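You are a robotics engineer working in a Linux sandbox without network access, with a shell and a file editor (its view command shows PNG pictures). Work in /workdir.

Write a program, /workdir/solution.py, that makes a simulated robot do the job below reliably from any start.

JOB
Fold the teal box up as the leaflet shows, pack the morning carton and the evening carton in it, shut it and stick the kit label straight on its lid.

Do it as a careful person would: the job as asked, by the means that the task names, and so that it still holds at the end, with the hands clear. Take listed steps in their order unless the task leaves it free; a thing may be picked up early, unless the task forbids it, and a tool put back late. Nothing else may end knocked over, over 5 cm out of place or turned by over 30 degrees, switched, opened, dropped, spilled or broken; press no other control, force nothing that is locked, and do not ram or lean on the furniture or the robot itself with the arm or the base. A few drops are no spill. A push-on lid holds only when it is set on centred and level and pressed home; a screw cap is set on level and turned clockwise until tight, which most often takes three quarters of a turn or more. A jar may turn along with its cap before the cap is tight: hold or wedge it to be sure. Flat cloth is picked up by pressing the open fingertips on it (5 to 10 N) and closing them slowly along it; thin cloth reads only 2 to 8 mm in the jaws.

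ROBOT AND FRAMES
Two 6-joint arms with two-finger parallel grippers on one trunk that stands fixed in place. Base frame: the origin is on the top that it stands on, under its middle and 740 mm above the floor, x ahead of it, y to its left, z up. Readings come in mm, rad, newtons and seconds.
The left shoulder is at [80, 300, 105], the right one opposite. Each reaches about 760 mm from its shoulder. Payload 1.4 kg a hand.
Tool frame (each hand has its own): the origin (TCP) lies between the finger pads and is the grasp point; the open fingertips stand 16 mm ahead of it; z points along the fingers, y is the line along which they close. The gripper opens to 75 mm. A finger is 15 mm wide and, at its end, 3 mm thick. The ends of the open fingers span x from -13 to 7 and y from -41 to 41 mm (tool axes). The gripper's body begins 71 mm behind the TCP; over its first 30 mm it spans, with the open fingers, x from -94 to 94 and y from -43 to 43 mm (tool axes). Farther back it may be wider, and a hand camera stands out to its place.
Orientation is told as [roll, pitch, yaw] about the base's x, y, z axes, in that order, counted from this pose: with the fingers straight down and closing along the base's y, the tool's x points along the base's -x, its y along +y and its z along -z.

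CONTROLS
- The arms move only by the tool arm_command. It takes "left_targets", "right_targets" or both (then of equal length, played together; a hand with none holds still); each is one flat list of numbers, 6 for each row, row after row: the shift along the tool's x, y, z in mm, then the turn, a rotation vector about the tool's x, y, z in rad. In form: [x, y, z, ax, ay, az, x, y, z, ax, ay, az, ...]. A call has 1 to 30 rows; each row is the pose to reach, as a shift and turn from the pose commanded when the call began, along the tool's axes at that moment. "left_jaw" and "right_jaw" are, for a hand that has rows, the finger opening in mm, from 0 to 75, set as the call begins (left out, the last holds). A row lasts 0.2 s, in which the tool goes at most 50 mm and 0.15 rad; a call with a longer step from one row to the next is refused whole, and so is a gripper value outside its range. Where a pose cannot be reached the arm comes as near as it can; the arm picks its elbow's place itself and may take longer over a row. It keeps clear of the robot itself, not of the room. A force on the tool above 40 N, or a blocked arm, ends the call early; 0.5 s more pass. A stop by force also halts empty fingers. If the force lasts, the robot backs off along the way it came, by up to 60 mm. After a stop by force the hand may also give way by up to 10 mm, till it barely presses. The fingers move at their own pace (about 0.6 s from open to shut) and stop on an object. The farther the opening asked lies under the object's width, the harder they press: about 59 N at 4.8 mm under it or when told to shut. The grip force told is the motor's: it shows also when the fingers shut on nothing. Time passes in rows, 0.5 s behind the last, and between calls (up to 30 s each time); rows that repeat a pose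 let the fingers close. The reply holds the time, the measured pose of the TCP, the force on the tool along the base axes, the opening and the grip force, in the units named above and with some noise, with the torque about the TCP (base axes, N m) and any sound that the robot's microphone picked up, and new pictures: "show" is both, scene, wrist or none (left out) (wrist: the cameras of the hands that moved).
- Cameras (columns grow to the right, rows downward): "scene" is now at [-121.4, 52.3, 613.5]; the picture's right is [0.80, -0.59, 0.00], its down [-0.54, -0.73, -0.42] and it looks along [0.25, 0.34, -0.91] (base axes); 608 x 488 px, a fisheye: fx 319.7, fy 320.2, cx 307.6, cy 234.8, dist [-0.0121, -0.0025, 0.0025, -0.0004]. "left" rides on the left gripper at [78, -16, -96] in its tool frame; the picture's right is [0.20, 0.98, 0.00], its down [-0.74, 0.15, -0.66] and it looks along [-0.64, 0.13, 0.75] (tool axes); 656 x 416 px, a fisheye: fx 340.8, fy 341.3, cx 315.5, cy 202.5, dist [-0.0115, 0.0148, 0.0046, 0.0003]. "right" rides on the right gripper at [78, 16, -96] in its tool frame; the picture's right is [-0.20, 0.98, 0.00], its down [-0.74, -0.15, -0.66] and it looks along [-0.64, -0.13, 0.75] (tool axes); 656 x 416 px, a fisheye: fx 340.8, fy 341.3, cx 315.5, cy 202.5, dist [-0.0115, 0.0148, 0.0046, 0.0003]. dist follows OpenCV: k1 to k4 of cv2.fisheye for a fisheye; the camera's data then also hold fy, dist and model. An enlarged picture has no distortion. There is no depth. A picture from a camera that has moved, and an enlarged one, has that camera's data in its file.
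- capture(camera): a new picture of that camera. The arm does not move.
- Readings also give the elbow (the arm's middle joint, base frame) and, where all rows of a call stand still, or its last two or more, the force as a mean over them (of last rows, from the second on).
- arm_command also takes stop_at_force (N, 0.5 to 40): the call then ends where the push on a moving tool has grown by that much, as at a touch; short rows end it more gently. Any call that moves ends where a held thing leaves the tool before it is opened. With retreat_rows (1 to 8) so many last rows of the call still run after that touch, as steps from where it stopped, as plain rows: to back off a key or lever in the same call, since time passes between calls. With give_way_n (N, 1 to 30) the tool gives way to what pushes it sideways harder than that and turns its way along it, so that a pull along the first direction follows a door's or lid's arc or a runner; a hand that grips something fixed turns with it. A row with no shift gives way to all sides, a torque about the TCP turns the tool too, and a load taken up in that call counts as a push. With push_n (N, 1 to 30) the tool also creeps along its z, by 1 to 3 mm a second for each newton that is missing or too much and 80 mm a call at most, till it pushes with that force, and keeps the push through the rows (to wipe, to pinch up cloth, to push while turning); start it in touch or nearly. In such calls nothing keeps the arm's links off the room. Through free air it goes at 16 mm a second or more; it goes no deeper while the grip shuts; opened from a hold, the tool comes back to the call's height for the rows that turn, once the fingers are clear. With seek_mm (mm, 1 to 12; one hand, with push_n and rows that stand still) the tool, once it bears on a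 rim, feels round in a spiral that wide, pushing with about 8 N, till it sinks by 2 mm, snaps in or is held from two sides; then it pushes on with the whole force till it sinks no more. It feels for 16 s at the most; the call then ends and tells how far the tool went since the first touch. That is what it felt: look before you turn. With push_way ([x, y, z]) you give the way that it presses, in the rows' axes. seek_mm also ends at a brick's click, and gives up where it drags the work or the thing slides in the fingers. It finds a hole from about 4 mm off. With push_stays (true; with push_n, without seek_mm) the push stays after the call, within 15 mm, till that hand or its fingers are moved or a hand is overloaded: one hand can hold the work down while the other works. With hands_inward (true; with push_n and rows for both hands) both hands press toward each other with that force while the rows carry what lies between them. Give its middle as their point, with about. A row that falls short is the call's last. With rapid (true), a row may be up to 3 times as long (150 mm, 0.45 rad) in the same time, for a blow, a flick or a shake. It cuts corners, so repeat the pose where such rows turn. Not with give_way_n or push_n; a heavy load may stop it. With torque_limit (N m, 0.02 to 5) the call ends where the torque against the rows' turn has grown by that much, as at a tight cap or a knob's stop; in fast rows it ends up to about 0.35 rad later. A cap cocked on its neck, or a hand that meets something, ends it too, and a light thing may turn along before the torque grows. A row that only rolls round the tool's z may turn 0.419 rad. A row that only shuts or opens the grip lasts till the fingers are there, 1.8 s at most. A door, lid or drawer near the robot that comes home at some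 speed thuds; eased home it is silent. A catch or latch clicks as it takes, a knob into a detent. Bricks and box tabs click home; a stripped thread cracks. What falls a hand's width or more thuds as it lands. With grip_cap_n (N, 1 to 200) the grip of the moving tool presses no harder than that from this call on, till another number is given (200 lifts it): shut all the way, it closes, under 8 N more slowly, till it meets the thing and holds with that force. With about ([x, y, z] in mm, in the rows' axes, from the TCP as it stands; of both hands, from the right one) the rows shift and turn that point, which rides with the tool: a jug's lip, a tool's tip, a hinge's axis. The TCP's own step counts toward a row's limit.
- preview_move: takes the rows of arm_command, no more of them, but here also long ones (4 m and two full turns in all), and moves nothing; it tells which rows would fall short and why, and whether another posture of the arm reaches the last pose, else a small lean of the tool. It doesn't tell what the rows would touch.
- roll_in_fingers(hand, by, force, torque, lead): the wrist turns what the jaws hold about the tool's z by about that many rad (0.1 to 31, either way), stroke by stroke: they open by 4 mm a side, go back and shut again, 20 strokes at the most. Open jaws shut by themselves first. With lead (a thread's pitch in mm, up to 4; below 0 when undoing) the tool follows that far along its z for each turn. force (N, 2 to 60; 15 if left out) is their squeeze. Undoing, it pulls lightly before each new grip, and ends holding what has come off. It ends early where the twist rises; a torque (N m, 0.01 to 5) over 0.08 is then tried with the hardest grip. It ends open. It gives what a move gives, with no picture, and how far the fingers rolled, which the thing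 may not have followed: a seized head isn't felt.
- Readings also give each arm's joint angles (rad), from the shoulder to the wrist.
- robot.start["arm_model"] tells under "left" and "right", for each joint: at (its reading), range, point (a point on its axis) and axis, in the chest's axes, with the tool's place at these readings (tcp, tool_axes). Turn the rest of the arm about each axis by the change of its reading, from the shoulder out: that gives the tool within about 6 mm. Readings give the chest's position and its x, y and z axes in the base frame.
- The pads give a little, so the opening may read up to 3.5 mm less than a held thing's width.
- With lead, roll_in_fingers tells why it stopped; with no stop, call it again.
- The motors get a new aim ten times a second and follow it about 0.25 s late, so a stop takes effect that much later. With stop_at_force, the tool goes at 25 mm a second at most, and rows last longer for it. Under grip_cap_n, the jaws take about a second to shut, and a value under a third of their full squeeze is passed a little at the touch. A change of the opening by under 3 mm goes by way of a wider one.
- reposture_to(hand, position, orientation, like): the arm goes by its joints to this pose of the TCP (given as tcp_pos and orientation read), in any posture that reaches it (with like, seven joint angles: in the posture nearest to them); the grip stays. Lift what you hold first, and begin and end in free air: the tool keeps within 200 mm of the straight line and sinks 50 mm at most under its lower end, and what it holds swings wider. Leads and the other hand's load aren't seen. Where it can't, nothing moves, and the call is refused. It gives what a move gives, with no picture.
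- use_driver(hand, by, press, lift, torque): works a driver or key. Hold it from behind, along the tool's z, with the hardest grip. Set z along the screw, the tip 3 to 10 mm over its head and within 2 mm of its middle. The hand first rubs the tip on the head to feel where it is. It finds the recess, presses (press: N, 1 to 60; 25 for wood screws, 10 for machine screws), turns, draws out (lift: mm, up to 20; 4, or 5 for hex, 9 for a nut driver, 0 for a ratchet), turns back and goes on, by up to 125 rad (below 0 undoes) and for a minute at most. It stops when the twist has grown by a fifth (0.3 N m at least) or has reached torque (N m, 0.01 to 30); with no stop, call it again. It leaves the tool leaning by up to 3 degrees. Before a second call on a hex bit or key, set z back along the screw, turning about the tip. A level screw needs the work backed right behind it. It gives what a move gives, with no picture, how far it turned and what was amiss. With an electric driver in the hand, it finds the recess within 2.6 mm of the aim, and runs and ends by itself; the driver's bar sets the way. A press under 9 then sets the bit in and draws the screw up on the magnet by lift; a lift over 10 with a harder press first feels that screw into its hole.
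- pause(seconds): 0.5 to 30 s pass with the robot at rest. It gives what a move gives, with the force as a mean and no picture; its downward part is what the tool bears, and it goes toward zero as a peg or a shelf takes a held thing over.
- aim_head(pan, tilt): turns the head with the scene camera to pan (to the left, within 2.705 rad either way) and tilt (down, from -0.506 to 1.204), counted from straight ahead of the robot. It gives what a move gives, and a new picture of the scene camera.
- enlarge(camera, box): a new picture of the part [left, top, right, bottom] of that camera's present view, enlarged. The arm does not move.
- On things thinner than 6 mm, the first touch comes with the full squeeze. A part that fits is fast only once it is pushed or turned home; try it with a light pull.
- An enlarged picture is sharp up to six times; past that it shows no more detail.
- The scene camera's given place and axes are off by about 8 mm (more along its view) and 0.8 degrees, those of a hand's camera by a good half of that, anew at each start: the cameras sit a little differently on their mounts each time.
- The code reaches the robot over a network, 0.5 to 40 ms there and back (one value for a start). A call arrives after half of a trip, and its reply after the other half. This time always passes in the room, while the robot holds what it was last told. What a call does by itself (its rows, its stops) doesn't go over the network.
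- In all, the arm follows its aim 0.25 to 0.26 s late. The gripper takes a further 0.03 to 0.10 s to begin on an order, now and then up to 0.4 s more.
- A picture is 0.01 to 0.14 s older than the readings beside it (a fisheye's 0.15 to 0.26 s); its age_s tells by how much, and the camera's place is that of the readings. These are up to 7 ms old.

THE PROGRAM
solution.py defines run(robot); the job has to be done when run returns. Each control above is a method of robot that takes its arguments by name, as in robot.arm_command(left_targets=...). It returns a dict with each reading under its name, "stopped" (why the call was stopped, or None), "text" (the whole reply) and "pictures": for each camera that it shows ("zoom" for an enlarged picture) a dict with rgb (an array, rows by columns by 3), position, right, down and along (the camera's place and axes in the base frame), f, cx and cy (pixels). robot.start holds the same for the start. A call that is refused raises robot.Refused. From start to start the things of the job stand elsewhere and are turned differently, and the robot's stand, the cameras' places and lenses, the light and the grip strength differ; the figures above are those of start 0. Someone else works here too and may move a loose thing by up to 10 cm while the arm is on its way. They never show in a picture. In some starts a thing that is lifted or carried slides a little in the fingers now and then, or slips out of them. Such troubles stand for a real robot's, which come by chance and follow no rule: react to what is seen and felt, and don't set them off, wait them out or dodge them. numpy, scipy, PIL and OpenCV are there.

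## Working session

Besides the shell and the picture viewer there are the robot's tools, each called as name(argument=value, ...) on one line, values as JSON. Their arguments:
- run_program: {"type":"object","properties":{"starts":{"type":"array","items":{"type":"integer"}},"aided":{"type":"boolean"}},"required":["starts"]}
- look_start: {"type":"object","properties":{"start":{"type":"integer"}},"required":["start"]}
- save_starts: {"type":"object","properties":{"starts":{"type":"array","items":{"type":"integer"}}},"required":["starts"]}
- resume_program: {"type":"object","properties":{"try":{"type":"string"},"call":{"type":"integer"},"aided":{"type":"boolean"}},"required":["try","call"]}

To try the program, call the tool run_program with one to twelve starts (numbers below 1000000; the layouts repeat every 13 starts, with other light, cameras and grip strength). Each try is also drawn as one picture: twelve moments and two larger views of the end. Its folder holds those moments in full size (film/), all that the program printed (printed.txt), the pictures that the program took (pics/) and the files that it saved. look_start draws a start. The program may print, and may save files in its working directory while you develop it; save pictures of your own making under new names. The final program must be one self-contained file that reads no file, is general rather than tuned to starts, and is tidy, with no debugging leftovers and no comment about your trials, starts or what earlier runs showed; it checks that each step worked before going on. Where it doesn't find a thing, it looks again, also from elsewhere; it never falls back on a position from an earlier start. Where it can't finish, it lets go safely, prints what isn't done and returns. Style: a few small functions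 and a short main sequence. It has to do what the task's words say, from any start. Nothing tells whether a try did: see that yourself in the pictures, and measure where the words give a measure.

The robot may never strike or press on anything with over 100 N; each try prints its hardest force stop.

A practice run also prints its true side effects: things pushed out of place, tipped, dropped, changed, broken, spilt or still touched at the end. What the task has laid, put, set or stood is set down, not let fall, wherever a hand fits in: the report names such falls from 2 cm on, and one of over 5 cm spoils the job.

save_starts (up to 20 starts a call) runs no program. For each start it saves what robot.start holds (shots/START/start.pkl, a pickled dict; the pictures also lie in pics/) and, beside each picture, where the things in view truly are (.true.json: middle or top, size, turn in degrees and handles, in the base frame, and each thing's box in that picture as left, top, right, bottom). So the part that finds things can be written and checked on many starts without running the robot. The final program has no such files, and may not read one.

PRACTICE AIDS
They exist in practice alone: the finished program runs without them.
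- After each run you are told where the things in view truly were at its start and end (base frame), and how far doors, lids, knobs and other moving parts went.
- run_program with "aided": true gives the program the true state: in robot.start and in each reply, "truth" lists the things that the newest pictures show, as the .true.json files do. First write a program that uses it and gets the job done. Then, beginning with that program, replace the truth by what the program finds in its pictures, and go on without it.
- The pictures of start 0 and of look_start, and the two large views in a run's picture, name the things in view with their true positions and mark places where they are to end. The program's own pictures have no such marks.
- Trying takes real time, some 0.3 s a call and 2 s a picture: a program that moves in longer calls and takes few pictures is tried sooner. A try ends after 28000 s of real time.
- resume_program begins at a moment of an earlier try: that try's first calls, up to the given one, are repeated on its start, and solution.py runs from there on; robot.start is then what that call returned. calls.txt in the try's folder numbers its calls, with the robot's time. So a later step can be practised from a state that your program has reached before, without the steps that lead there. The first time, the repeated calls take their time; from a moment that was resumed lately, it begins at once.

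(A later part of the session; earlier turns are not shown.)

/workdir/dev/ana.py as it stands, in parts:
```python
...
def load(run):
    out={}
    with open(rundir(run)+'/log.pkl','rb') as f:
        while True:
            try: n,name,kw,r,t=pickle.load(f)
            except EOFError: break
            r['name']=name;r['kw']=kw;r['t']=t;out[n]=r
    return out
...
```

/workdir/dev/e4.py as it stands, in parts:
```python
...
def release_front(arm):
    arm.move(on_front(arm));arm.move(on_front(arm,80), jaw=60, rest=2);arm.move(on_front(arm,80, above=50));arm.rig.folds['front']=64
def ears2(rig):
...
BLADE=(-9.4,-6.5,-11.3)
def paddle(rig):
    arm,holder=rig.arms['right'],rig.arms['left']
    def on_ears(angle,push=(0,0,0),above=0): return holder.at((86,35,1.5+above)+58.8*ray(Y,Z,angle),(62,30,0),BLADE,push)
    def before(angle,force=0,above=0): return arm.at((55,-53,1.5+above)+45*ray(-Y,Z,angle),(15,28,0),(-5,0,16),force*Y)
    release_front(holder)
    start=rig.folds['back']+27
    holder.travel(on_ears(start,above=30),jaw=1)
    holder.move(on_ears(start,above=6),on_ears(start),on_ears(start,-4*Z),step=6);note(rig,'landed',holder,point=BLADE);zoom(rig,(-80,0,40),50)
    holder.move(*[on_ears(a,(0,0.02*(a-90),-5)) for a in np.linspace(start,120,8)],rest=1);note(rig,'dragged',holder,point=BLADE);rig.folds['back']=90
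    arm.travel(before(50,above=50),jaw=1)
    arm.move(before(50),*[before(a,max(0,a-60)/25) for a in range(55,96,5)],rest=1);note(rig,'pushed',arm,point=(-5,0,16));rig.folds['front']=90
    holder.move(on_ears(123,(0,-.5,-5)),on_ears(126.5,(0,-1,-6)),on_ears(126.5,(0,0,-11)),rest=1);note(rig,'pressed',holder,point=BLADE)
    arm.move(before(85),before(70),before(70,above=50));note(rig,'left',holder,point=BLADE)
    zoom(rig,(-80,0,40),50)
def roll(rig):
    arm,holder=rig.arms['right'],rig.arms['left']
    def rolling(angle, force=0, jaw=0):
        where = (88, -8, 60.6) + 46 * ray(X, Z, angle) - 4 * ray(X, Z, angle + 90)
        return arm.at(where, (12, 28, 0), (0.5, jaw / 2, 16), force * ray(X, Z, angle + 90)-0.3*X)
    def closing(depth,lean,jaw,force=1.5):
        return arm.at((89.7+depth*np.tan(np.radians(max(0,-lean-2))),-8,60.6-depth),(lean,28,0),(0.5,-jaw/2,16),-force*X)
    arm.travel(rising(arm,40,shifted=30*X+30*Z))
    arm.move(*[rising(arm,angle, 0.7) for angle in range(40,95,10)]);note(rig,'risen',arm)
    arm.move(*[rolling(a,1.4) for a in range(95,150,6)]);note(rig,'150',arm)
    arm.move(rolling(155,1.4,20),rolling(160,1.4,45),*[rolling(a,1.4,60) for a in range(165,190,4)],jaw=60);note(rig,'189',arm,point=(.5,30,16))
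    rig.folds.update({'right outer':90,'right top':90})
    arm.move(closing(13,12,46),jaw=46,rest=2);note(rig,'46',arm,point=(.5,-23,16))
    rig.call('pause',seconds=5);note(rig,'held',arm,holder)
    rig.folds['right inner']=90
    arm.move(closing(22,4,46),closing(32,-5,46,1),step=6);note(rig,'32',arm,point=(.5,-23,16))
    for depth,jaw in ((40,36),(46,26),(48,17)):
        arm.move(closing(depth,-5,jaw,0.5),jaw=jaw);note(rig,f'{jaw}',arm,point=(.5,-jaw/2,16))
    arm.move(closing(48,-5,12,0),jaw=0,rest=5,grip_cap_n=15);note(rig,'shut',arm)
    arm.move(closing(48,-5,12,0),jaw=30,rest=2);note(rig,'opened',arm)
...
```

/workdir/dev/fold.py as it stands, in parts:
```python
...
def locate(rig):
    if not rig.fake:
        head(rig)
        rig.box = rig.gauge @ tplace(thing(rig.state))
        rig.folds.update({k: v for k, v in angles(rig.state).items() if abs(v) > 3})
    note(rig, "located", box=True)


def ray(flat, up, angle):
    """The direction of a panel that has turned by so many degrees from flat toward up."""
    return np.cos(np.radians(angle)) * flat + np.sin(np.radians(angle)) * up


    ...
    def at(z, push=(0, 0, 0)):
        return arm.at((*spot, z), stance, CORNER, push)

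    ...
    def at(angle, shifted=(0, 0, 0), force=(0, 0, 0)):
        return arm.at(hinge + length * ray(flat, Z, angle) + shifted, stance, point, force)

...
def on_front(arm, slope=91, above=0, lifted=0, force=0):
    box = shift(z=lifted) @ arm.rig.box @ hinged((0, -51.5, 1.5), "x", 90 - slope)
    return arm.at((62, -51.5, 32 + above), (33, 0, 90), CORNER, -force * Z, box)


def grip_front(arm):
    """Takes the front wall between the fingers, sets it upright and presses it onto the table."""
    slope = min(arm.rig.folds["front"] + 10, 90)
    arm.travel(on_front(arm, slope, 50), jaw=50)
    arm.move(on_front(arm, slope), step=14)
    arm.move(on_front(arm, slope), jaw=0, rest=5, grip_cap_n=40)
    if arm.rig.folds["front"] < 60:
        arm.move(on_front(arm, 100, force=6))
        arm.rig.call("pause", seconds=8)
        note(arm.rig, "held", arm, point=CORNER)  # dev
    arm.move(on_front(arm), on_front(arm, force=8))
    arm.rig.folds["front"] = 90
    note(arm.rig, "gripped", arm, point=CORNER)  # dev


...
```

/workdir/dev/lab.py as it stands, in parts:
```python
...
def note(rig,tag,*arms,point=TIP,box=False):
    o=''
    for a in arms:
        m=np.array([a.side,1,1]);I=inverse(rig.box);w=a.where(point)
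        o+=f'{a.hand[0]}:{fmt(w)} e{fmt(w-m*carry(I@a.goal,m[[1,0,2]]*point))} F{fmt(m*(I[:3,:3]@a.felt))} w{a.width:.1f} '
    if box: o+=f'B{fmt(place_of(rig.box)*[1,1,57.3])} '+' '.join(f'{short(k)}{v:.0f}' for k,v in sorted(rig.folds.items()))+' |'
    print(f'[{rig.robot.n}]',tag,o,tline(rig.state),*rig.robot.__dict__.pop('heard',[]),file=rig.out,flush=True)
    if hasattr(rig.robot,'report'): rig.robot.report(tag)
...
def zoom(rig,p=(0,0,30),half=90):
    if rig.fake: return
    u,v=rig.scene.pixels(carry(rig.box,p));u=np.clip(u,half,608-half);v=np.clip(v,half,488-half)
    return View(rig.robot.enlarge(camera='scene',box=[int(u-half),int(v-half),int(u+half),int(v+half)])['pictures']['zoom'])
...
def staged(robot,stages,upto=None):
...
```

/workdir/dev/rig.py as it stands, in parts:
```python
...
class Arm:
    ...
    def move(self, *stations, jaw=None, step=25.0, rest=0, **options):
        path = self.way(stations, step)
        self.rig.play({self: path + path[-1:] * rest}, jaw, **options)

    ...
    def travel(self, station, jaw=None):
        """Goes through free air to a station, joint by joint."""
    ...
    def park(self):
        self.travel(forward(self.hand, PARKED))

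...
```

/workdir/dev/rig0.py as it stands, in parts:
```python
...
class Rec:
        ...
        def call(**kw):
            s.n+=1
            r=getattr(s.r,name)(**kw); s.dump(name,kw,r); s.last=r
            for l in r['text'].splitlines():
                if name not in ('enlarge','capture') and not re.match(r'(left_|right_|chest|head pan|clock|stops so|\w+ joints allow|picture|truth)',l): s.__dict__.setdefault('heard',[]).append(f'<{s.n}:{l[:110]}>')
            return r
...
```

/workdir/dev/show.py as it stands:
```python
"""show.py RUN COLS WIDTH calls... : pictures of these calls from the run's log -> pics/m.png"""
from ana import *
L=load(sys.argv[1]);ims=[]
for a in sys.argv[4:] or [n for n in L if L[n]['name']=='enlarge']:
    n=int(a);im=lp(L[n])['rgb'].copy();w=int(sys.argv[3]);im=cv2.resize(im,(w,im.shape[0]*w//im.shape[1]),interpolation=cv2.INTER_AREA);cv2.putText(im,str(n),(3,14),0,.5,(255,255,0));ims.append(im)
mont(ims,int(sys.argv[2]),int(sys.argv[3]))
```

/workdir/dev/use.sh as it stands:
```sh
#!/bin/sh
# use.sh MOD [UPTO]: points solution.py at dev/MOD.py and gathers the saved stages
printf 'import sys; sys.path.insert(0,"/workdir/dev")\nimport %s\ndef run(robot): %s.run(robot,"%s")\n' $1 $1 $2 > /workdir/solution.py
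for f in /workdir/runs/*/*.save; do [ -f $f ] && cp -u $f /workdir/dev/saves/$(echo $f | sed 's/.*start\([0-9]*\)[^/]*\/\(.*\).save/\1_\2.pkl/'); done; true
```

```bash
cd /workdir; cat runs/033*/out.txt; cd dev; python3 show.py 033 3 400
```

```text
=== call 179 t=368.2 next: side1
[187] gripped r:(58.6 -44.5 35.9) e(-3.4 6.4 3.9) F(-0.5 -0.7 -8.1) w2.6  box[257,-1,2]-90/0 B65 F89 rBE83 rFE90
[188] located B(259.0 -4.1 -90.6) B65 F89 rBE83 rFE90 | box[257,-1,2]-90/0 B65 F89 rBE83 rFE90
[191] ear 41 l:(111.5 -43.9 33.7) e(-4.5 -8.0 -0.7) F(0.6 2.1 1.5) w0.0  box[257,-1,2]-90/0 B65 F89 lFE48 rBE83 rFE90
[192] ear 95 l:(92.3 -16.0 32.6) e(-0.7 -5.8 -0.6) F(-0.7 0.7 0.1) w0.0  box[258,-1,2]-91/0 F89 lFE99 rBE83 rFE90
[193] ear 150 l:(61.5 -27.0 32.8) e(1.7 -4.1 -1.3) F(-0.7 -0.3 -0.2) w0.0  box[258,-1,2]-91/0 B65 F89 lFE150 rBE83 rFE90
[195] released  box[258,-1,2]-90/0 F89 lFE87 rBE83 rFE90
[198] ear 43 l:(116.8 46.6 33.4) e(1.5 -2.9 -4.9) F(1.1 -1.8 2.8) w0.0  box[258,-1,2]-90/0 F89 lBE43 lFE87 rBE83 rFE90
[199] ear 101 l:(85.6 37.4 50.7) e(0.9 0.5 0.9) F(0.2 -0.9 2.2) w0.0  box[258,-1,2]-90/0 B68 F89 lBE97 lFE87 rBE83 rFE90
[200] ear 158 l:(59.6 50.9 40.9) e(3.4 4.7 1.9) F(-1.4 0.7 -0.5) w0.0  box[258,-1,2]-90/0 B67 F89 lBE153 lFE87 rBE83 rFE90
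[202] released  box[258,-1,2]-90/0 F89 lBE89 lFE87 rBE83 rFE90
=== call 202 t=428.4 next: raise
[211] gripped l:(57.2 -43.8 36.2) e(-4.8 7.1 4.2) F(-0.3 -0.8 -8.4) w2.5  box[263,-5,2]-89/0 B67 F90 lBE88 lFE84 rBE82 rFE90
[212] located B(264.9 -8.1 -89.6) B67 F90 lBE88 lFE84 rBE82 rFE90 | box[263,-5,2]-89/0 B67 F90 lBE88 lFE84 rBE82 rFE90
[216] down r:(190.5 -13.9 35.3) e(4.6 4.1 -1.8) F(-3.0 -0.3 -0.9) w0.1 l:(63.0 -61.9 35.6) e(5.4 -0.1 2.3) F(-3.7 3.6 -10.4) w2.5  box[264,0,2]-88/0 F72 lBE88 lFE84 rBE82 rFE90 rI12 rO11 rT13
[218] up r:(88.2 -14.6 105.6) e(-0.0 3.4 0.1) F(-0.7 -0.7 0.6) w0.1  box[266,-3,2]-88/0 F90 lBE88 lFE84 rBE88 rFE90 rI5 rO87 rT6
[219] raised  box[266,-3,2]-88/0 B69 F90 lBE88 lFE84 rFE90 rO46
[220] located B(268.0 -6.2 -88.6) B69 F90 lBE88 lFE84 rBE82 rFE90 rO46 | box[266,-3,2]-88/0 B69 F90 lBE88 lFE84 rFE90 rO46
=== call 220 t=473.9 next: paddle
[225] landed l:(85.6 32.1 59.5) e(-0.4 -0.9 -0.8) F(0.1 -0.1 -3.9) w0.1  box[272,-5,2]-88/0 B70 F57 lBE89 lFE84
[227] dragged l:(90.0 7.2 48.6) e(4.0 1.6 -3.9) F(-2.6 0.6 -5.2) w0.1  box[272,-4,2]-87/0 B93 F57 lBE81 lFE84
[229] pushed r:(59.4 -50.9 45.2) e(4.4 -1.9 -1.2) F(-0.9 1.7 -0.8) w0.1  box[284,-1,2]-81/0 B93 F70 lBE82 lFE85 rFE90 rO44
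[230] pressed l:(90.8 6.1 47.9) e(4.8 6.1 -0.8) F(-0.5 -1.8 -9.1) w0.1  box[285,0,2]-79/0 B93 F67 lBE82 lFE86 rFE90 rO44
[231] left l:(90.8 6.0 47.9) e(4.8 6.0 -0.8) F(-0.4 -1.9 -9.0) w0.1  box[285,0,2]-79/0 B93 F57 lBE82 lFE86 rFE90 rO44
=== call 232 t=497.0 next: roll
[234] risen r:(85.5 -16.8 106.6) e(-2.7 1.2 1.1) F(-0.0 -0.3 0.1) w0.1  box[285,0,2]-79/0 B93 F57 lBE82 lFE86 rFE90
[235] 150 r:(49.8 -9.1 84.7) e(-0.9 -1.1 -3.0) F(0.0 -0.4 0.7) w0.1  box[285,0,2]-79/0 B93 F57 lBE82 lFE86 rBE88 rFE90
[236] 189 r:(46.2 -13.7 52.1) e(4.2 -5.7 -5.3) F(-0.5 0.8 -0.9) w59.9  box[285,0,2]-79/0 F57 lBE82 lFE86 rBE88 rFE90 rO44
[237] 46 r:(86.7 -8.3 47.0) e(-3.0 -0.3 -0.6) F(-0.5 -0.1 0.9) w45.9  box[285,0,2]-79/0 B93 F57 lBE82 lFE86 rBE88 rFE98 rO44
[238] held r:(63.8 -8.2 52.6) e(-3.4 -0.2 0.2) F(-0.6 -0.1 0.7) w45.9 l:(62.8 11.6 39.6) e(5.1 6.5 -1.5) F(0.6 -2.3 -8.5) w0.1  box[285,0,2]-79/0 B93 F57 lBE82 lFE86 rBE88 rFE98 rO44
[239] 32 r:(86.4 -5.8 29.6) e(-5.0 2.2 1.0) F(-0.4 -0.0 -0.4) w45.9  box[285,0,2]-79/0 B93 F56 lBE82 lFE86 rBE88 rFE104 rO44
[240] 36 r:(89.2 -8.9 20.3) e(-2.6 -0.9 -0.3) F(-0.0 0.6 -1.5) w35.9  box[285,0,2]-79/0 B93 F53 lBE82 lFE86 rBE88 rFE107 rO44
[241] 26 r:(90.4 -9.1 14.9) e(-1.7 -1.1 0.3) F(-0.3 0.8 -2.1) w25.7  box[285,0,2]-79/0 B93 F53 lBE82 lFE86 rBE88 rFE108 rO44
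[242] 17 r:(90.9 -8.2 13.6) e(-1.3 -0.2 1.0) F(-0.4 0.5 -1.4) w16.0  box[285,0,2]-79/0 B93 F53 lBE82 lFE86 rBE88 rFE106 rO44
[243] shut r:(84.3 -16.5 14.2) e(-1.9 -8.5 2.1) F(0.3 2.2 -2.5) w3.1  box[282,1,3]-83/1 F54 lBE83 lFE88 rBE85 rFE91 rO44
[244] opened r:(82.5 -12.3 14.7) e(-3.8 -4.3 2.7) F(0.6 1.2 -1.7) w30.1  box[283,1,2]-83/0 F54 lBE81 lFE87 rBE84 rFE90 rO38
=== call 244 t=521.7 next: end
```

```bash
cd /workdir; python3 - <<'E'
s=open('dev/e4.py').read()
a=s.index("def paddle");b=s.index("def roll(")
s=s[:a]+'''def paddle(rig):
    arm,holder=rig.arms['right'],rig.arms['left']
    def on_ears(angle,push=(0,0,0),above=0): return holder.at((86,35,1.5+above)+57*ray(Y,Z,angle),(62,30,0),BLADE,push)
    release_front(holder);holder.park();locate(rig);grip_front(arm);locate(rig)
    start=rig.folds['back']+32
    holder.travel(on_ears(start,above=30),jaw=1)
    holder.move(on_ears(start,above=6),on_ears(start),on_ears(start,-4*Z),step=6);note(rig,'landed',holder,point=BLADE)
    holder.move(*[on_ears(a,(0,0.015*(a-90),-5)) for a in np.linspace(start,126,8)],rest=1);note(rig,'dragged',holder,point=BLADE);rig.folds['back']=90
    holder.move(on_ears(128,(0,-1,-6)),on_ears(128,(0,0,-14)),rest=1);note(rig,'pressed',holder,point=BLADE)
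    arm.move(on_front(arm));arm.move(on_front(arm),jaw=30,rest=2);arm.move(on_front(arm,above=50));note(rig,'left',holder,point=BLADE)
    zoom(rig,(-80,0,40),50)
'''+s[b:]
s=s.replace("arm.move(on_front(arm));arm.move(on_front(arm,80), jaw=60, rest=2);arm.move(on_front(arm,80, above=50));arm.rig.folds['front']=64","arm.move(on_front(arm,78,force=6),on_front(arm,66,force=3),on_front(arm,66));arm.move(on_front(arm,66), jaw=30, rest=2);arm.move(on_front(arm,66, above=50));arm.rig.folds['front']=64;note(arm.rig,'let go')")
open('dev/e4.py','w').write(s)
s=open('dev/fold.py').read()
s=s.replace('slope = min(arm.rig.folds["front"] + 10, 90)','slope = min(arm.rig.folds["front"] + 2, 90)').replace("(33, 0, 90), CORNER, -force * Z, box)","(33 if arm.rig.folds.get(arm.hand + \" outer\", 0) < 20 else 20, 0, 90), CORNER, -force * Z, box)")
open('dev/fold.py','w').write(s)
E
cd dev; BOX=1 GRIP=left DRAW=pressed AT='(268,-6,-88)' FOLDS="{'back':69,'front':66,'right front ear':88,'right back ear':88,'left front ear':88,'left back ear':88,'right outer':46}" TF=e4:paddle,roll python3 fake.py tf 10; cd ..; sh dev/use.sh e4 end
```

```text
10 [8] gripped: Lf-/front -3.9, Lf+/front 1
10 [11] let go: Lf+/front -4.3
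10 [16] gripped: Rf+/front -3, Rf-/front 1
10 [18] landed: Lf+/left back ear 0.2
10 [19] dragged: Lf+/left front ear -4.3, Lf+/left back ear 0.2
10 [20] pressed: Lf+/left front ear -6.1
10 [23] left: Rf+/front -1.9, Rf-/front 0.1
10 [30] 32: Rf-/right outer -0.5, Rf-/right top 0.8
10 [31] 36: Rf-/right outer -0.7, Rf-/right top 0.7
10 [32] 26: Rf-/right outer -0.6, Rf-/right top 0.8
10 [33] 17: Rf-/right outer -0.6, Rf-/right top 0.9
10 [34] shut: Rf-/right outer -6.6, Rf-/right top -5.1, Rf+/right inner -3.9, Rf-/right front ear -3.9, Rf-/right inner 0.2, Rf+/right top 0.3, Rf+/right front ear 0.6
10 calls 35 time 78 box [268.   -6.   -1.5]
```

resume_program(try="033_start10", call=220, aided=true)

```text
start 10: the program ran to its end; ended at 554 s after 32 calls; force stops 0; side effects: tk box right front ear is still touched; tk box right roll is still touched; tk box right inner is still touched; tk box left front ear is still touched; tk box left back ear is still touched; picture: runs/034_start10/film.png
truly, at the start (base frame, mm): teal box middle [262.0, -20.0, 2.0], turned 93.0 degrees; morning carton middle [205.0, -449.0, 9.0], turned 78.0 degrees; teal box inside top [258.0, -20.0, 3.0], turned 93.0 degrees; evening carton middle [261.0, -321.0, 9.0], turned 141.0 degrees; kit label middle [266.0, 375.0, 75.0], turned 127.0 degrees; label feeder middle [234.0, 351.0, 38.0], turned 127.0 degrees; teal box left inner wall middle [273.0, -202.0, 2.0], turned to -0.0 degrees (shut 90.0, open 0.0); teal box left wall top middle [271.0, -170.0, 2.0], turned to -0.0 degrees (shut 90.0, open 0.0); teal box left front ear middle [348.0, -122.0, 2.0], turned to -0.0 degrees (shut 90.0, open 0.0); teal box right inner wall middle [251.0, 163.0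, 2.0], turned to -0.0 degrees (shut 90.0, open 0.0); teal box left outer wall middle [269.0, -138.0, 2.0], turned to -0.0 degrees (shut 90.0, open 0.0); teal box right front ear middle [335.0, 92.0, 2.0], turned to -0.0 degrees (shut 90.0, open 0.0); teal box right wall top middle [253.0, 131.0, 2.0], turned to -0.0 degrees (shut 90.0, open 0.0); teal box right outer wall middle [255.0, 98.0, 2.0], turned to -0.0 degrees (shut 90.0, open 0.0); teal box left back ear middle [189.0, -132.0, 2.0], turned to 0.0 degrees (shut 90.0, open 0.0); teal box front wall middle [342.0, -15.0, 2.0], turned to 0.0 degrees (shut 90.0, open 0.0)
truly, at the end (base frame, mm): teal box middle [269.0, -3.0, 2.0], turned -86.0 degrees; morning carton middle [205.0, -449.0, 9.0], turned 78.0 degrees; teal box inside top [273.0, -3.0, 3.0], turned -86.0 degrees; evening carton middle [261.0, -321.0, 9.0], turned 141.0 degrees; kit label middle [266.0, 375.0, 75.0], turned 127.0 degrees; teal box right wall top middle [277.0, -116.0, 59.0], turned to 17.4 degrees (shut 90.0, open 0.0); teal box right inner wall middle [276.0, -113.0, 91.0], turned to 13.9 degrees (shut 90.0, open 0.0); teal box right outer wall middle [276.0, -104.0, 29.0], turned to 66.0 degrees (shut 90.0, open 0.0); teal box left back ear middle [294.0, 85.0, 31.0], turned to 85.0 degrees (shut 90.0, open 0.0); teal box right front ear middle [246.0, -91.0, 29.0], turned to 87.8 degrees (shut 90.0, open 0.0); teal box left front ear middle [234.0, 81.0, 29.0], turned to 84.5 degrees (shut 90.0, open 0.0); teal box right back ear middle [306.0, -88.0, 31.0], turned to 85.5 degrees (shut 90.0, open 0.0); teal box left outer wall middle [260.0, 114.0, 2.0], turned to 0.1 degrees (shut 90.0, open 0.0); teal box left lid wing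 middle [322.0, 99.0, 110.0], turned to 0.1 degrees (shut 90.0, open 0.0); teal box right lid wing middle [337.0, -97.0, 110.0], turned to -0.4 degrees (shut 90.0, open 0.0); teal box left wall top middle [258.0, 147.0, 2.0], turned to 0.4 degrees (shut 90.0, open 0.0)
truly, parts that move: teal box left inner wall turns from 90 (shut) to 0 (open) degrees: -0 at the start, -0 to 0.1 on the way, 0.1 at the end; teal box left wall top turns from 90 (shut) to 0 (open) degrees: -0 at the start, -0 to 0.4 on the way, 0.4 at the end; teal box left front ear turns from 90 (shut) to 0 (open) degrees: -0 at the start, -0 to 150.5 on the way, 84.5 at the end; teal box right inner wall turns from 90 (shut) to 0 (open) degrees: -0 at the start, -0.9 to 24.4 on the way, 13.9 at the end; teal box left outer wall turns from 90 (shut) to 0 (open) degrees: -0 at the start, -0 to 0.9 on the way, 0.1 at the end; teal box right front ear turns from 90 (shut) to 0 (open) degrees: -0 at the start, -0 to 90.5 on the way, 87.8 at the end; teal box right wall top turns from 90 (shut) to 0 (open) degrees: -0 at the start, -0 to 22 on the way, 17.4 at the end; teal box right outer wall turns from 90 (shut) to 0 (open) degrees: -0 at the start, -0 to 90.4 on the way, 66 at the end
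```

```bash
cd /workdir; cat runs/034*/out.txt; cd dev; python3 show.py 034 3 400
```

```text
=== call 220 t=473.9 next: paddle
[223] let go  box[268,-3,2]-87/0 F57 lBE88 lFE84 rBE83 rFE90 rO46
[225] located B(270.0 -6.2 -87.6) B69 F57 lBE88 lFE84 rBE83 rFE90 rO46 | box[268,-3,2]-87/0 B69 F57 rBE83 rFE90 rO46
[230] held r:(62.1 -46.1 37.5) e(0.1 0.1 5.9) F(-0.6 -0.8 -6.4) w2.7  box[268,-2,6]-86/5 B69 F93 lBE88 lFE84 rBE83 rFE90 rO45
[231] gripped r:(62.1 -51.0 30.1) e(0.1 -0.0 -1.9) F(0.5 -0.5 -5.8) w2.3  box[268,-4,2]-86/0 B69 F90 lBE88 lFE84 rBE83 rFE90 rO45
[232] located B(270.0 -7.2 -86.6) B69 F90 lBE88 lFE84 rBE83 rFE90 rO45 | box[268,-4,2]-86/0 B69 F90 lBE88 lFE84 rBE83 rFE90 rO45
[234] landed l:(84.6 22.0 58.0) e(-1.4 -1.7 0.6) F(2.3 -0.8 -2.9) w0.1  box[268,-4,2]-86/0 B70 F90 lBE90 lFE84 rBE83 rFE90 rO45
[235] dragged l:(86.3 6.1 51.2) e(0.3 4.6 3.5) F(-0.9 -0.2 -5.8) w0.1  box[268,-4,2]-86/0 B85 F90 lBE86 lFE85 rBE83 rFE90 rO45
[236] pressed l:(86.3 7.3 51.5) e(0.3 7.4 5.1) F(-1.2 -1.0 -13.6) w0.1  box[268,-4,2]-86/0 B85 F90 lBE84 lFE84 rBE83 rFE90 rO45
[239] left l:(86.3 7.3 51.5) e(0.3 7.4 5.1) F(-1.2 -1.0 -13.6) w0.1  box[268,-4,2]-86/0 B85 F90 lBE84 lFE84 rFE90 rO45
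=== call 240 t=526.2 next: roll
[242] risen r:(88.1 -15.8 105.7) e(-0.1 2.2 0.2) F(-0.4 -0.6 0.4) w30.3  box[268,-4,2]-86/0 B85 F90 lBE85 lFE84 rFE90 rI17 rT12
[243] 150 r:(52.5 -7.7 90.4) e(1.9 0.3 2.7) F(-1.9 0.7 -3.1) w30.6  box[268,-4,2]-86/0 lBE85 lFE84 rBE90 rFE90 rI24 rO90 rT22
[244] 189 r:(63.0 -10.5 49.6) e(21.0 -2.5 -7.8) F(-4.0 0.9 -4.1) w60.0  box[268,-4,2]-86/0 B85 lBE85 lFE84 rBE84 rFE90 rI14 rO58 rT12
[245] 46 r:(105.2 -12.0 49.8) e(15.5 -4.0 2.2) F(-5.2 2.1 -4.9) w46.6  box[268,-4,2]-86/0 lBE85 lFE84 rBE87 rFE90 rI3 rO75 rT3
[246] held r:(79.7 -11.8 54.4) e(12.5 -3.8 2.0) F(-5.0 2.4 -5.2) w46.6 l:(58.1 13.6 44.2) e(0.4 8.6 5.5) F(0.9 -2.1 -12.3) w0.1  box[268,-4,2]-86/0 lBE85 lFE84 rBE87 rFE90 rO77 rT2
[247] 32 r:(91.6 -8.0 54.4) e(0.2 0.0 25.8) F(-3.1 5.8 -15.0) w46.6  box[268,-4,2]-86/0 F91 lBE85 lFE84 rBE90 rFE90 rI2 rO90
[248] 36 r:(91.9 -6.5 54.9) e(0.1 1.5 34.3) F(-3.5 8.0 -20.8) w36.1  box[268,-4,2]-86/0 F91 lBE85 lFE84 rBE90 rFE90 rO90 rT3
[249] 26 r:(91.3 -6.2 53.5) e(-0.9 1.8 38.9) F(-4.0 9.5 -24.0) w26.7  box[268,-4,2]-86/0 lBE85 lFE84 rBE90 rFE90 rO90 rT3
[250] 17 r:(91.5 -5.8 53.0) e(-0.7 2.2 40.4) F(-4.1 10.0 -25.1) w17.7  box[268,-3,2]-86/0 lBE85 lFE84 rBE90 rFE90 rO90 rT3
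[251] shut r:(90.0 -5.9 52.8) e(3.8 2.1 40.7) F(-3.9 9.6 -24.3) w2.9  box[268,-3,2]-86/0 lBE85 lFE84 rBE90 rFE90 rO90 rT4
[252] opened r:(102.9 -6.2 46.1) e(16.7 1.8 34.1) F(-4.1 7.5 -20.9) w31.2  box[269,-3,2]-86/0 lBE85 lFE84 rBE86 rFE88 rI14 rO66 rT17
=== call 252 t=553.7 next: end
```

```bash
cd /workdir; sed -i 's/    arm.travel(rising(arm,40,shifted=30\*X+30\*Z))/    arm.travel(rising(arm,40,shifted=30*X+30*Z),jaw=1)/' dev/e4.py; sh dev/use.sh e4 end
```

```text
(no output)
```

resume_program(try="034_start10", call=240, aided=true)

```text
start 10: the program ran to its end; ended at 554 s after 12 calls; force stops 0; side effects: tk box right inner is still touched; tk box left front ear is still touched; tk box left back ear is still touched; picture: runs/035_start10/film.png
truly, at the start (base frame, mm): teal box middle [262.0, -20.0, 2.0], turned 93.0 degrees; morning carton middle [205.0, -449.0, 9.0], turned 78.0 degrees; teal box inside top [258.0, -20.0, 3.0], turned 93.0 degrees; evening carton middle [261.0, -321.0, 9.0], turned 141.0 degrees; kit label middle [266.0, 375.0, 75.0], turned 127.0 degrees; label feeder middle [234.0, 351.0, 38.0], turned 127.0 degrees; teal box left inner wall middle [273.0, -202.0, 2.0], turned to -0.0 degrees (shut 90.0, open 0.0); teal box left wall top middle [271.0, -170.0, 2.0], turned to -0.0 degrees (shut 90.0, open 0.0); teal box left front ear middle [348.0, -122.0, 2.0], turned to -0.0 degrees (shut 90.0, open 0.0); teal box right inner wall middle [251.0, 163.0, 2.0], turned to -0.0 degrees (shut 90.0, open 0.0); teal box left outer wall middle [269.0, -138.0, 2.0], turned to -0.0 degrees (shut 90.0, open 0.0); teal box right front ear middle [335.0, 92.0, 2.0], turned to -0.0 degrees (shut 90.0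, open 0.0); teal box right wall top middle [253.0, 131.0, 2.0], turned to -0.0 degrees (shut 90.0, open 0.0); teal box right outer wall middle [255.0, 98.0, 2.0], turned to -0.0 degrees (shut 90.0, open 0.0); teal box left back ear middle [189.0, -132.0, 2.0], turned to 0.0 degrees (shut 90.0, open 0.0); teal box front wall middle [342.0, -15.0, 2.0], turned to 0.0 degrees (shut 90.0, open 0.0)
truly, at the end (base frame, mm): teal box middle [269.0, -4.0, 2.0], turned -86.0 degrees; morning carton middle [205.0, -449.0, 9.0], turned 78.0 degrees; teal box inside top [273.0, -3.0, 3.0], turned -86.0 degrees; evening carton middle [261.0, -321.0, 9.0], turned 141.0 degrees; kit label middle [266.0, 375.0, 75.0], turned 127.0 degrees; teal box right inner wall middle [274.0, -77.0, 35.0], turned to 86.6 degrees (shut 90.0, open 0.0); teal box right outer wall middle [275.0, -92.0, 31.0], turned to 88.5 degrees (shut 90.0, open 0.0); teal box right wall top middle [275.0, -90.0, 62.0], turned to 75.3 degrees (shut 90.0, open 0.0); teal box left back ear middle [294.0, 85.0, 31.0], turned to 84.7 degrees (shut 90.0, open 0.0); teal box left front ear middle [234.0, 81.0, 29.0], turned to 84.4 degrees (shut 90.0, open 0.0); teal box right back ear middle [306.0, -86.0, 31.0], turned to 89.2 degrees (shut 90.0, open 0.0); teal box left outer wall middle [260.0, 114.0, 2.0], turned to 0.7 degrees (shut 90.0, open 0.0); teal box left lid wing middle [322.0, 99.0, 110.0], turned to 0.1 degrees (shut 90.0, open 0.0); teal box front wall middle [217.0, -7.0, 31.0], turned to 90.6 degrees (shut 90.0, open 0.0); teal box left wall top middle [258.0, 147.0, 2.0], turned to 0.3 degrees (shut 90.0, open 0.0); teal box back wall middle [322.0, 0.0, 31.0], turned to 85.2 degrees (shut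 90.0, open 0.0)
truly, parts that move: teal box left inner wall turns from 90 (shut) to 0 (open) degrees: -0 at the start, -0 to 0.1 on the way, 0.1 at the end; teal box left wall top turns from 90 (shut) to 0 (open) degrees: -0 at the start, -0 to 0.4 on the way, 0.3 at the end; teal box left front ear turns from 90 (shut) to 0 (open) degrees: -0 at the start, -0 to 84.7 on the way, 84.4 at the end; teal box right inner wall turns from 90 (shut) to 0 (open) degrees: -0 at the start, -0 to 108.4 on the way, 86.6 at the end; teal box left outer wall turns from 90 (shut) to 0 (open) degrees: -0 at the start, -0 to 0.9 on the way, 0.7 at the end; teal box right front ear turns from 90 (shut) to 0 (open) degrees: -0 at the start, -0 to 94.5 on the way, 89.4 at the end; teal box right wall top turns from 90 (shut) to 0 (open) degrees: -0 at the start, -0 to 97.4 on the way, 75.3 at the end; teal box right outer wall turns from 90 (shut) to 0 (open) degrees: -0 at the start, -0 to 90.5 on the way, 88.5 at the end
```

```bash
cd /workdir; cat runs/035*/out.txt
```

```text
=== call 240 t=526.2 next: roll
[242] risen r:(89.0 -16.2 105.0) e(0.8 1.8 -0.5) F(-0.6 -0.5 0.5) w0.0  box[268,-4,2]-86/0 B85 lBE84 lFE84 rFE90 rI3 rO89 rT4
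[243] 150 r:(54.8 -7.7 86.6) e(4.1 0.3 -1.1) F(-1.6 -0.0 -1.2) w0.0  box[268,-4,2]-86/0 lBE84 lFE84 rBE90 rFE90 rI13 rO90 rT46
[244] 189 r:(36.4 -9.2 59.2) e(-5.6 -1.2 1.9) F(1.0 0.2 -0.9) w59.6  box[268,-4,2]-86/0 F91 lBE84 lFE84 rBE89 rFE90 rI11 rO86 rT90
[245] 46 r:(90.1 -9.8 46.1) e(0.4 -1.8 -1.5) F(-1.2 0.2 0.4) w46.3  box[268,-4,2]-86/0 F91 lBE84 lFE84 rBE90 rFE90 rI9 rO90 rT92
[246] held r:(67.4 -9.8 51.2) e(0.2 -1.8 -1.2) F(-1.3 0.4 0.2) w46.3 l:(58.0 13.5 44.2) e(0.3 8.5 5.4) F(1.4 -2.3 -11.9) w0.0  box[268,-4,2]-86/0 F91 lBE85 lFE84 rBE90 rFE90 rI9 rO90 rT92
[247] 32 r:(90.9 -5.0 38.3) e(-0.5 3.0 9.7) F(-1.5 1.0 -3.8) w46.3  box[268,-4,2]-86/0 F91 lBE84 lFE84 rBE90 rFE90 rI31 rO90 rT97
[248] 36 r:(92.0 -3.5 32.1) e(0.2 4.5 11.5) F(-1.2 1.4 -6.3) w35.7  box[268,-4,2]-86/0 F91 lBE84 lFE84 rBE90 rFE90 rI47 rO90 rT97
[249] 26 r:(92.6 -2.4 26.3) e(0.4 5.6 11.7) F(-1.4 1.6 -7.0) w26.7  box[268,-4,1]-86/0 F91 lBE84 lFE84 rBE90 rFE90 rI62 rO90 rT97
[250] 17 r:(89.6 -2.9 26.4) e(-2.6 5.1 13.8) F(-1.1 1.9 -6.7) w17.7  box[269,-4,1]-86/0 F90 lBE85 lFE84 rBE92 rFE94 rI93 rO90 rT76
[251] shut r:(85.4 -1.9 25.5) e(-0.9 6.1 13.4) F(-0.8 1.4 -6.0) w11.9  box[269,-4,1]-86/0 B85 lBE85 lFE84 rBE91 rFE92 rI108 rO90 rT69
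[252] opened r:(81.1 -2.8 22.5) e(-5.2 5.2 10.4) F(0.0 0.8 -4.1) w29.6  box[269,-4,2]-86/0 F91 lBE85 lFE84 rBE89 rFE89 rI87 rO88 rT75
=== call 252 t=554.5 next: end
```

```bash
cd /workdir; cat > dev/e5.py <<'E'
from e4 import *
def test(rig):
    arm,holder=rig.arms['right'],rig.arms['left']
    def closing(depth,lean,jaw,force=1.5):
        return arm.at((89.7+depth*np.tan(np.radians(max(0,-lean-2))),-8,60.6-depth),(lean,28,0),(0.5,-jaw/2,16),-force*X)
    arm.move(closing(50,-5,34),jaw=34,rest=2);note(rig,'34',arm)
    arm.move(closing(50,-5,22,0.5),jaw=22,rest=2,grip_cap_n=200);note(rig,'22',arm)
    for jaw in (15,11,7,0):
        arm.move(closing(50,-5,max(jaw,12),0),jaw=jaw,rest=3);note(rig,f'{jaw}',arm)
    arm.move(closing(48,-5,12,0),jaw=30,rest=2);note(rig,'opened',arm)
def run(robot,upto=None): staged(robot,[('end',test),('end2',0)],'end2')
E
sh dev/use.sh e5 end
```

```text
(no output)
```

resume_program(try="035_start10", call=252, aided=true)

```text
start 10: the program ran to its end; ended at 558 s after 3 calls; force stops 0; side effects: tk box right side is still touched; tk box right inner is still touched; tk box left front ear is still touched; picture: runs/036_start10/film.png
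truly, at the start (base frame, mm): teal box middle [262.0, -20.0, 2.0], turned 93.0 degrees; morning carton middle [205.0, -449.0, 9.0], turned 78.0 degrees; teal box inside top [258.0, -20.0, 3.0], turned 93.0 degrees; evening carton middle [261.0, -321.0, 9.0], turned 141.0 degrees; kit label middle [266.0, 375.0, 75.0], turned 127.0 degrees; label feeder middle [234.0, 351.0, 38.0], turned 127.0 degrees; teal box left inner wall middle [273.0, -202.0, 2.0], turned to -0.0 degrees (shut 90.0, open 0.0); teal box left wall top middle [271.0, -170.0, 2.0], turned to -0.0 degrees (shut 90.0, open 0.0); teal box left front ear middle [348.0, -122.0, 2.0], turned to -0.0 degrees (shut 90.0, open 0.0); teal box right inner wall middle [251.0, 163.0, 2.0], turned to -0.0 degrees (shut 90.0, open 0.0); teal box left outer wall middle [269.0, -138.0, 2.0], turned to -0.0 degrees (shut 90.0, open 0.0); teal box right front ear middle [335.0, 92.0, 2.0], turned to -0.0 degrees (shut 90.0, open 0.0); teal box right wall top middle [253.0, 131.0, 2.0], turned to -0.0 degrees (shut 90.0, open 0.0); teal box right outer wall middle [255.0, 98.0, 2.0], turned to -0.0 degrees (shut 90.0, open 0.0); teal box left back ear middle [189.0, -132.0, 2.0], turned to 0.0 degrees (shut 90.0, open 0.0); teal box front wall middle [342.0, -15.0, 2.0], turned to 0.0 degrees (shut 90.0, open 0.0)
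truly, at the end (base frame, mm): teal box middle [269.0, -2.0, 2.0], turned -86.0 degrees; morning carton middle [205.0, -449.0, 9.0], turned 78.0 degrees; teal box inside top [273.0, -2.0, 3.0], turned -86.0 degrees; evening carton middle [261.0, -321.0, 9.0], turned 141.0 degrees; kit label middle [266.0, 375.0, 75.0], turned 127.0 degrees; teal box right outer wall middle [276.0, -90.0, 31.0], turned to 90.2 degrees (shut 90.0, open 0.0); teal box right inner wall middle [275.0, -82.0, 34.0], turned to 108.2 degrees (shut 90.0, open 0.0); teal box right front ear middle [242.0, -89.0, 33.0], turned to 89.7 degrees (shut 90.0, open 0.0); teal box right wall top middle [275.0, -86.0, 62.0], turned to 69.1 degrees (shut 90.0, open 0.0); teal box left back ear middle [295.0, 86.0, 33.0], turned to 87.9 degrees (shut 90.0, open 0.0); teal box right back ear middle [309.0, -84.0, 33.0], turned to 89.7 degrees (shut 90.0, open 0.0); teal box left front ear middle [228.0, 81.0, 33.0], turned to 87.4 degrees (shut 90.0, open 0.0); teal box left outer wall middle [260.0, 116.0, 2.0], turned to 0.8 degrees (shut 90.0, open 0.0); teal box left lid wing middle [328.0, 101.0, 110.0], turned to 0.1 degrees (shut 90.0, open 0.0); teal box back wall middle [324.0, 2.0, 31.0], turned to 81.9 degrees (shut 90.0, open 0.0); teal box front wall middle [213.0, -6.0, 30.0], turned to 80.7 degrees (shut 90.0, open 0.0)
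truly, parts that move: teal box left inner wall turns from 90 (shut) to 0 (open) degrees: -0 at the start, -0 to 0.1 on the way, 0.1 at the end; teal box left wall top turns from 90 (shut) to 0 (open) degrees: -0 at the start, -0 to 0.4 on the way, 0.3 at the end; teal box left front ear turns from 90 (shut) to 0 (open) degrees: -0 at the start, -0 to 87.4 on the way, 87.4 at the end; teal box right inner wall turns from 90 (shut) to 0 (open) degrees: -0 at the start, -0 to 108.4 on the way, 108.2 at the end; teal box left outer wall turns from 90 (shut) to 0 (open) degrees: -0 at the start, -0 to 0.9 on the way, 0.8 at the end; teal box right front ear turns from 90 (shut) to 0 (open) degrees: -0 at the start, -0 to 94.5 on the way, 89.7 at the end; teal box right wall top turns from 90 (shut) to 0 (open) degrees: -0 at the start, -0 to 97.4 on the way, 69.1 at the end; teal box right outer wall turns from 90 (shut) to 0 (open) degrees: -0 at the start, -0 to 90.5 on the way, 90.2 at the end
```

```bash
cd /workdir; cat runs/036*/out.txt
```

```text
=== call 252 t=554.5 next: end
[253] 34 r:(73.4 -3.6 10.1) e(-2.0 4.4 1.0) F(-0.8 -1.7 3.0) w34.1  box[269,-4,2]-86/0 F91 lBE85 lFE84 rBE90 rFE90 rI79 rO90 rT78
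[254] 22 r:(80.9 -2.7 11.2) e(-0.5 5.3 1.6) F(-0.4 -0.9 -0.3) w22.3  box[269,-4,2]-86/0 F91 lBE85 lFE85 rBE90 rFE90 rI93 rO90 rT76
FAILED Trouble('stopped in row 3 (right hand): the held thing left the tool; the commanded pose is now the measured one') ['test:9', 'move:124', 'play:215']
[255] then l:(58.0 13.6 45.9) e(0.0 0.0 0.0) F(-0.0 0.0 0.0) w0.3 r:(82.4 -2.4 12.5) e(0.0 0.0 0.0) F(0.0 0.0 0.0) w17.9  box[269,-2,2]-86/0 B82 F81 lBE88 lFE87 rBE90 rFE90 rI108 rO90 rT69 <255:stopped in row 3 (right hand): the held thing left the tool; the commanded pose is now the measured one>
```

```bash
cd /workdir/dev; python3 - <<'E'
from ana import *
for r,ns in (('035',(250,251)),('036',(254,255))):
    L=load(r)
    for n in ns:
        t=L[n]['r']['text'] if 'r' in L[n] else L[n]['text']
        print(n,[l[:120] for l in t.splitlines() if not l.startswith(('left_','chest','head','truth','right_joint','right_elbow'))])
E
ls ../runs/036_start10 ../runs/036_start10/film
```

```text
250 ['clock: 550.9', 'right_tcp_pos: [261.9, -81.0, 40.3]', 'right_orientation: [-0.049, -0.513, 0.098]', 'right_force: [-2.1, -3.2, 5.6]', 'right_wrist_torque: [0.31, -0.12, -0.22]', 'right_gripper_width: 17.7', 'right_gripper_force: 8.8', "right joints allow a turn about the tool's z of: [1.222, -2.967]"]
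251 ['clock: 552.8', 'right_tcp_pos: [263.0, -85.3, 39.8]', 'right_orientation: [-0.058, -0.515, 0.101]', 'right_force: [-0.4, 0.2, 8.0]', 'right_mean force: [-1.57, 0.34, 8.01]', 'right_wrist_torque: [0.25, -0.02, -0.11]', 'right_gripper_width: 11.9', 'right_gripper_force: 7.2', "right joints allow a turn about the tool's z of: [1.222, -2.967]"]
254 ['clock: 556.7', 'right_tcp_pos: [261.7, -80.4, 26.3]', 'right_orientation: [-0.073, -0.501, 0.113]', 'right_force: [0.9, 0.6, 0.9]', 'right_mean force: [1.63, 1.66, 0.29]', 'right_wrist_torque: [0.06, -0.04, -0.03]', 'right_gripper_width: 22.3', 'right_gripper_force: 0.9', "right joints allow a turn about the tool's z of: [1.222, -2.967]"]
255 ['clock: 557.6', 'right_tcp_pos: [262.9, -82.5, 27.8]', 'right_orientation: [-0.066, -0.51, 0.108]', 'right_force: [2.0, 1.5, -0.1]', 'right_mean force: [1.67, 2.9, -0.18]', 'right_wrist_torque: [-0.05, 0.05, 0.01]', 'right_gripper_width: 17.9', 'right_gripper_force: 0.1', "right joints allow a turn about the tool's z of: [1.222, -2.967]", 'stopped in row 3 (right hand): the held thing left the tool; the commanded pose is now the measured one']
../runs/036_start10:
554.5.save
calls.txt
film
film.png
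log.pkl
out.txt
printed.txt
solution.py

../runs/036_start10/film:
00_526s.png
01_526s.png
02_526s.png
03_554s.png
04_554s.png
05_554s.png
06_554s.png
07_554s.png
08_554s.png
09_558s.png
10_558s.png
11_558s.png
```

```bash
cd /workdir
cat > dev/e5.py <<'E'
from e4 import *
def test(rig):
    arm,holder=rig.arms['right'],rig.arms['left']
    def closing(depth,lean,jaw,force=1.5):
        return arm.at((89.7+depth*np.tan(np.radians(max(0,-lean-2))),-8,60.6-depth),(lean,28,0),(0.5,-jaw/2,16),-force*X)
    def n(t): note(rig,t+f' g{rig.state["right_gripper_force"]}',arm)
    arm.move(closing(50,-2,34),jaw=34,rest=2);n('34')
    arm.move(closing(50,0,24,0.5),jaw=24,rest=2,grip_cap_n=200);n('24')
    arm.move(closing(50,0,12,0))
    rig.call('arm_command',right_targets=[0.]*6,right_jaw=0);n('shut')
    rig.call('pause',seconds=2);n('pause')
    rig.call('arm_command',right_targets=[0.]*18,right_jaw=16);n('16')
    rig.call('arm_command',right_targets=[0.]*18,right_jaw=36);n('36')
def run(robot,upto=None): staged(robot,[('end',test),('end2',0)],'end2')
E
sh dev/use.sh e5 end
```

```text
(no output)
```

resume_program(try="035_start10", call=252, aided=true)

```text
start 10: the program ran to its end; ended at 563 s after 7 calls; force stops 0; side effects: tk box right inner is still touched; tk box left front ear is still touched; tk box left back ear is still touched; picture: runs/037_start10/film.png
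truly, at the start (base frame, mm): teal box middle [262.0, -20.0, 2.0], turned 93.0 degrees; morning carton middle [205.0, -449.0, 9.0], turned 78.0 degrees; teal box inside top [258.0, -20.0, 3.0], turned 93.0 degrees; evening carton middle [261.0, -321.0, 9.0], turned 141.0 degrees; kit label middle [266.0, 375.0, 75.0], turned 127.0 degrees; label feeder middle [234.0, 351.0, 38.0], turned 127.0 degrees; teal box left inner wall middle [273.0, -202.0, 2.0], turned to -0.0 degrees (shut 90.0, open 0.0); teal box left wall top middle [271.0, -170.0, 2.0], turned to -0.0 degrees (shut 90.0, open 0.0); teal box left front ear middle [348.0, -122.0, 2.0], turned to -0.0 degrees (shut 90.0, open 0.0); teal box right inner wall middle [251.0, 163.0, 2.0], turned to -0.0 degrees (shut 90.0, open 0.0); teal box left outer wall middle [269.0, -138.0, 2.0], turned to -0.0 degrees (shut 90.0, open 0.0); teal box right front ear middle [335.0, 92.0, 2.0], turned to -0.0 degrees (shut 90.0, open 0.0); teal box right wall top middle [253.0, 131.0, 2.0], turned to -0.0 degrees (shut 90.0, open 0.0); teal box right outer wall middle [255.0, 98.0, 2.0], turned to -0.0 degrees (shut 90.0, open 0.0); teal box left back ear middle [189.0, -132.0, 2.0], turned to 0.0 degrees (shut 90.0, open 0.0); teal box front wall middle [342.0, -15.0, 2.0], turned to 0.0 degrees (shut 90.0, open 0.0)
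truly, at the end (base frame, mm): teal box middle [268.0, -1.0, 2.0], turned -86.0 degrees; morning carton middle [205.0, -449.0, 9.0], turned 78.0 degrees; teal box inside top [272.0, -1.0, 3.0], turned -86.0 degrees; evening carton middle [261.0, -321.0, 9.0], turned 141.0 degrees; kit label middle [266.0, 375.0, 75.0], turned 127.0 degrees; teal box right outer wall middle [275.0, -90.0, 31.0], turned to 88.6 degrees (shut 90.0, open 0.0); teal box right inner wall middle [274.0, -76.0, 36.0], turned to 91.9 degrees (shut 90.0, open 0.0); teal box left back ear middle [293.0, 86.0, 31.0], turned to 88.2 degrees (shut 90.0, open 0.0); teal box right wall top middle [275.0, -87.0, 62.0], turned to 71.3 degrees (shut 90.0, open 0.0); teal box left front ear middle [233.0, 82.0, 29.0], turned to 88.1 degrees (shut 90.0, open 0.0); teal box right back ear middle [306.0, -84.0, 31.0], turned to 89.2 degrees (shut 90.0, open 0.0); teal box left outer wall middle [260.0, 116.0, 2.0], turned to 0.7 degrees (shut 90.0, open 0.0); teal box left lid wing middle [322.0, 101.0, 110.0], turned to 0.1 degrees (shut 90.0, open 0.0); teal box back wall middle [322.0, 3.0, 31.0], turned to 85.0 degrees (shut 90.0, open 0.0); teal box front wall middle [217.0, -5.0, 31.0], turned to 90.4 degrees (shut 90.0, open 0.0); teal box left wall top middle [257.0, 149.0, 2.0], turned to 0.3 degrees (shut 90.0, open 0.0)
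truly, parts that move: teal box left inner wall turns from 90 (shut) to 0 (open) degrees: -0 at the start, -0 to -0 on the way, -0 at the end; teal box left wall top turns from 90 (shut) to 0 (open) degrees: -0 at the start, -0 to 0.3 on the way, 0.3 at the end; teal box left front ear turns from 90 (shut) to 0 (open) degrees: -0 at the start, -0 to 88.1 on the way, 88.1 at the end; teal box right inner wall turns from 90 (shut) to 0 (open) degrees: -0 at the start, -0 to 113.7 on the way, 91.9 at the end; teal box left outer wall turns from 90 (shut) to 0 (open) degrees: -0 at the start, -0 to 0.7 on the way, 0.7 at the end; teal box right front ear turns from 90 (shut) to 0 (open) degrees: -0 at the start, -0 to 90 on the way, 89.4 at the end; teal box right wall top turns from 90 (shut) to 0 (open) degrees: -0 at the start, -0 to 80.8 on the way, 71.3 at the end; teal box right outer wall turns from 90 (shut) to 0 (open) degrees: -0 at the start, -0 to 90.4 on the way, 88.6 at the end
```

```bash
cd /workdir; cat runs/037*/out.txt
```

```text
=== call 252 t=554.5 next: end
[253] 34 g0.4 r:(72.7 -4.9 12.3) e(-0.1 3.1 2.3) F(-1.4 -0.6 0.3) w34.0  box[269,-4,2]-86/0 F91 lBE85 lFE84 rBE90 rFE90 rI79 rO90 rT77
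[254] 24 g1.0 r:(79.0 -4.5 11.4) e(1.3 3.5 0.8) F(-0.8 -0.5 -0.8) w24.1  box[268,-4,2]-86/0 F91 lBE85 lFE84 rBE89 rFE89 rI85 rO89 rT81
[256] shut g52.3 r:(83.4 -5.8 12.9) e(-0.3 2.2 2.3) F(-0.1 0.0 -1.5) w8.2  box[268,-1,2]-86/0 B85 F90 lBE88 lFE88 rBE90 rFE90 rI114 rO90 rT66
[257] pause g52.4 r:(83.4 -5.9 12.8) e(-0.3 2.1 2.2) F(-0.1 -0.1 -1.3) w8.2  box[268,-1,2]-86/0 B85 F90 lBE88 lFE88 rBE90 rFE90 rI114 rO90 rT66
[258] 16 g0.7 r:(81.2 -7.3 12.4) e(-2.5 0.7 1.8) F(0.4 -0.1 -0.3) w16.4  box[268,-1,1]-86/0 B85 F90 lBE88 lFE88 rBE89 rFE89 rI102 rO89 rT72
[259] 36 g0.2 r:(80.9 -7.4 12.4) e(-2.8 0.6 1.8) F(0.4 0.0 -0.5) w36.4  box[268,-1,2]-86/0 B85 F90 lBE88 lFE88 rBE89 rFE89 rI92 rO89 rT71
=== call 259 t=563.4 next: end2
```

```bash
cd /workdir; python3 - <<'E'
s=open('dev/e4.py').read()
a=s.index("    rig.call('pause',seconds=5);note(rig,'held',arm,holder)");b=s.index("def run(")
s=s[:a]+'''    def n(t): note(rig,t+f' g{rig.state["right_gripper_force"]}',arm)
    arm.move(closing(18,12,46),rest=2);n('18')
    rig.call('pause',seconds=9);n('held')
    rig.folds['right inner']=90
    arm.move(closing(26,4,46),closing(38,-3,46,1,4),step=8);n('38')
    for depth,jaw in ((46,37),(50,28)):
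        arm.move(closing(depth,-3,jaw,0.5,4),jaw=jaw);n(f'{jaw}')
    arm.move(closing(50,-2,18,0,3))
    rig.call('arm_command',right_targets=[0.]*6,right_jaw=0,grip_cap_n=20);n('shut')
    rig.call('pause',seconds=1);n('pause')
    for cap in (30,8):
        rig.call('arm_command',right_targets=[0.]*24,right_jaw=0,grip_cap_n=cap);n(f'cap {cap}')
    rig.call('arm_command',right_targets=[0.]*18,right_jaw=36,grip_cap_n=200);n('36')
'''+s[b:]
s=s.replace("def closing(depth,lean,jaw,force=1.5):","def closing(depth,lean,jaw,force=1.5,down=0):").replace("(0.5,-jaw/2,16),-force*X)","(0.5,-jaw/2,16),-force*X-down*Z)")
open('dev/e4.py','w').write(s)
E
sh dev/use.sh e4 end
```

```text
(no output)
```

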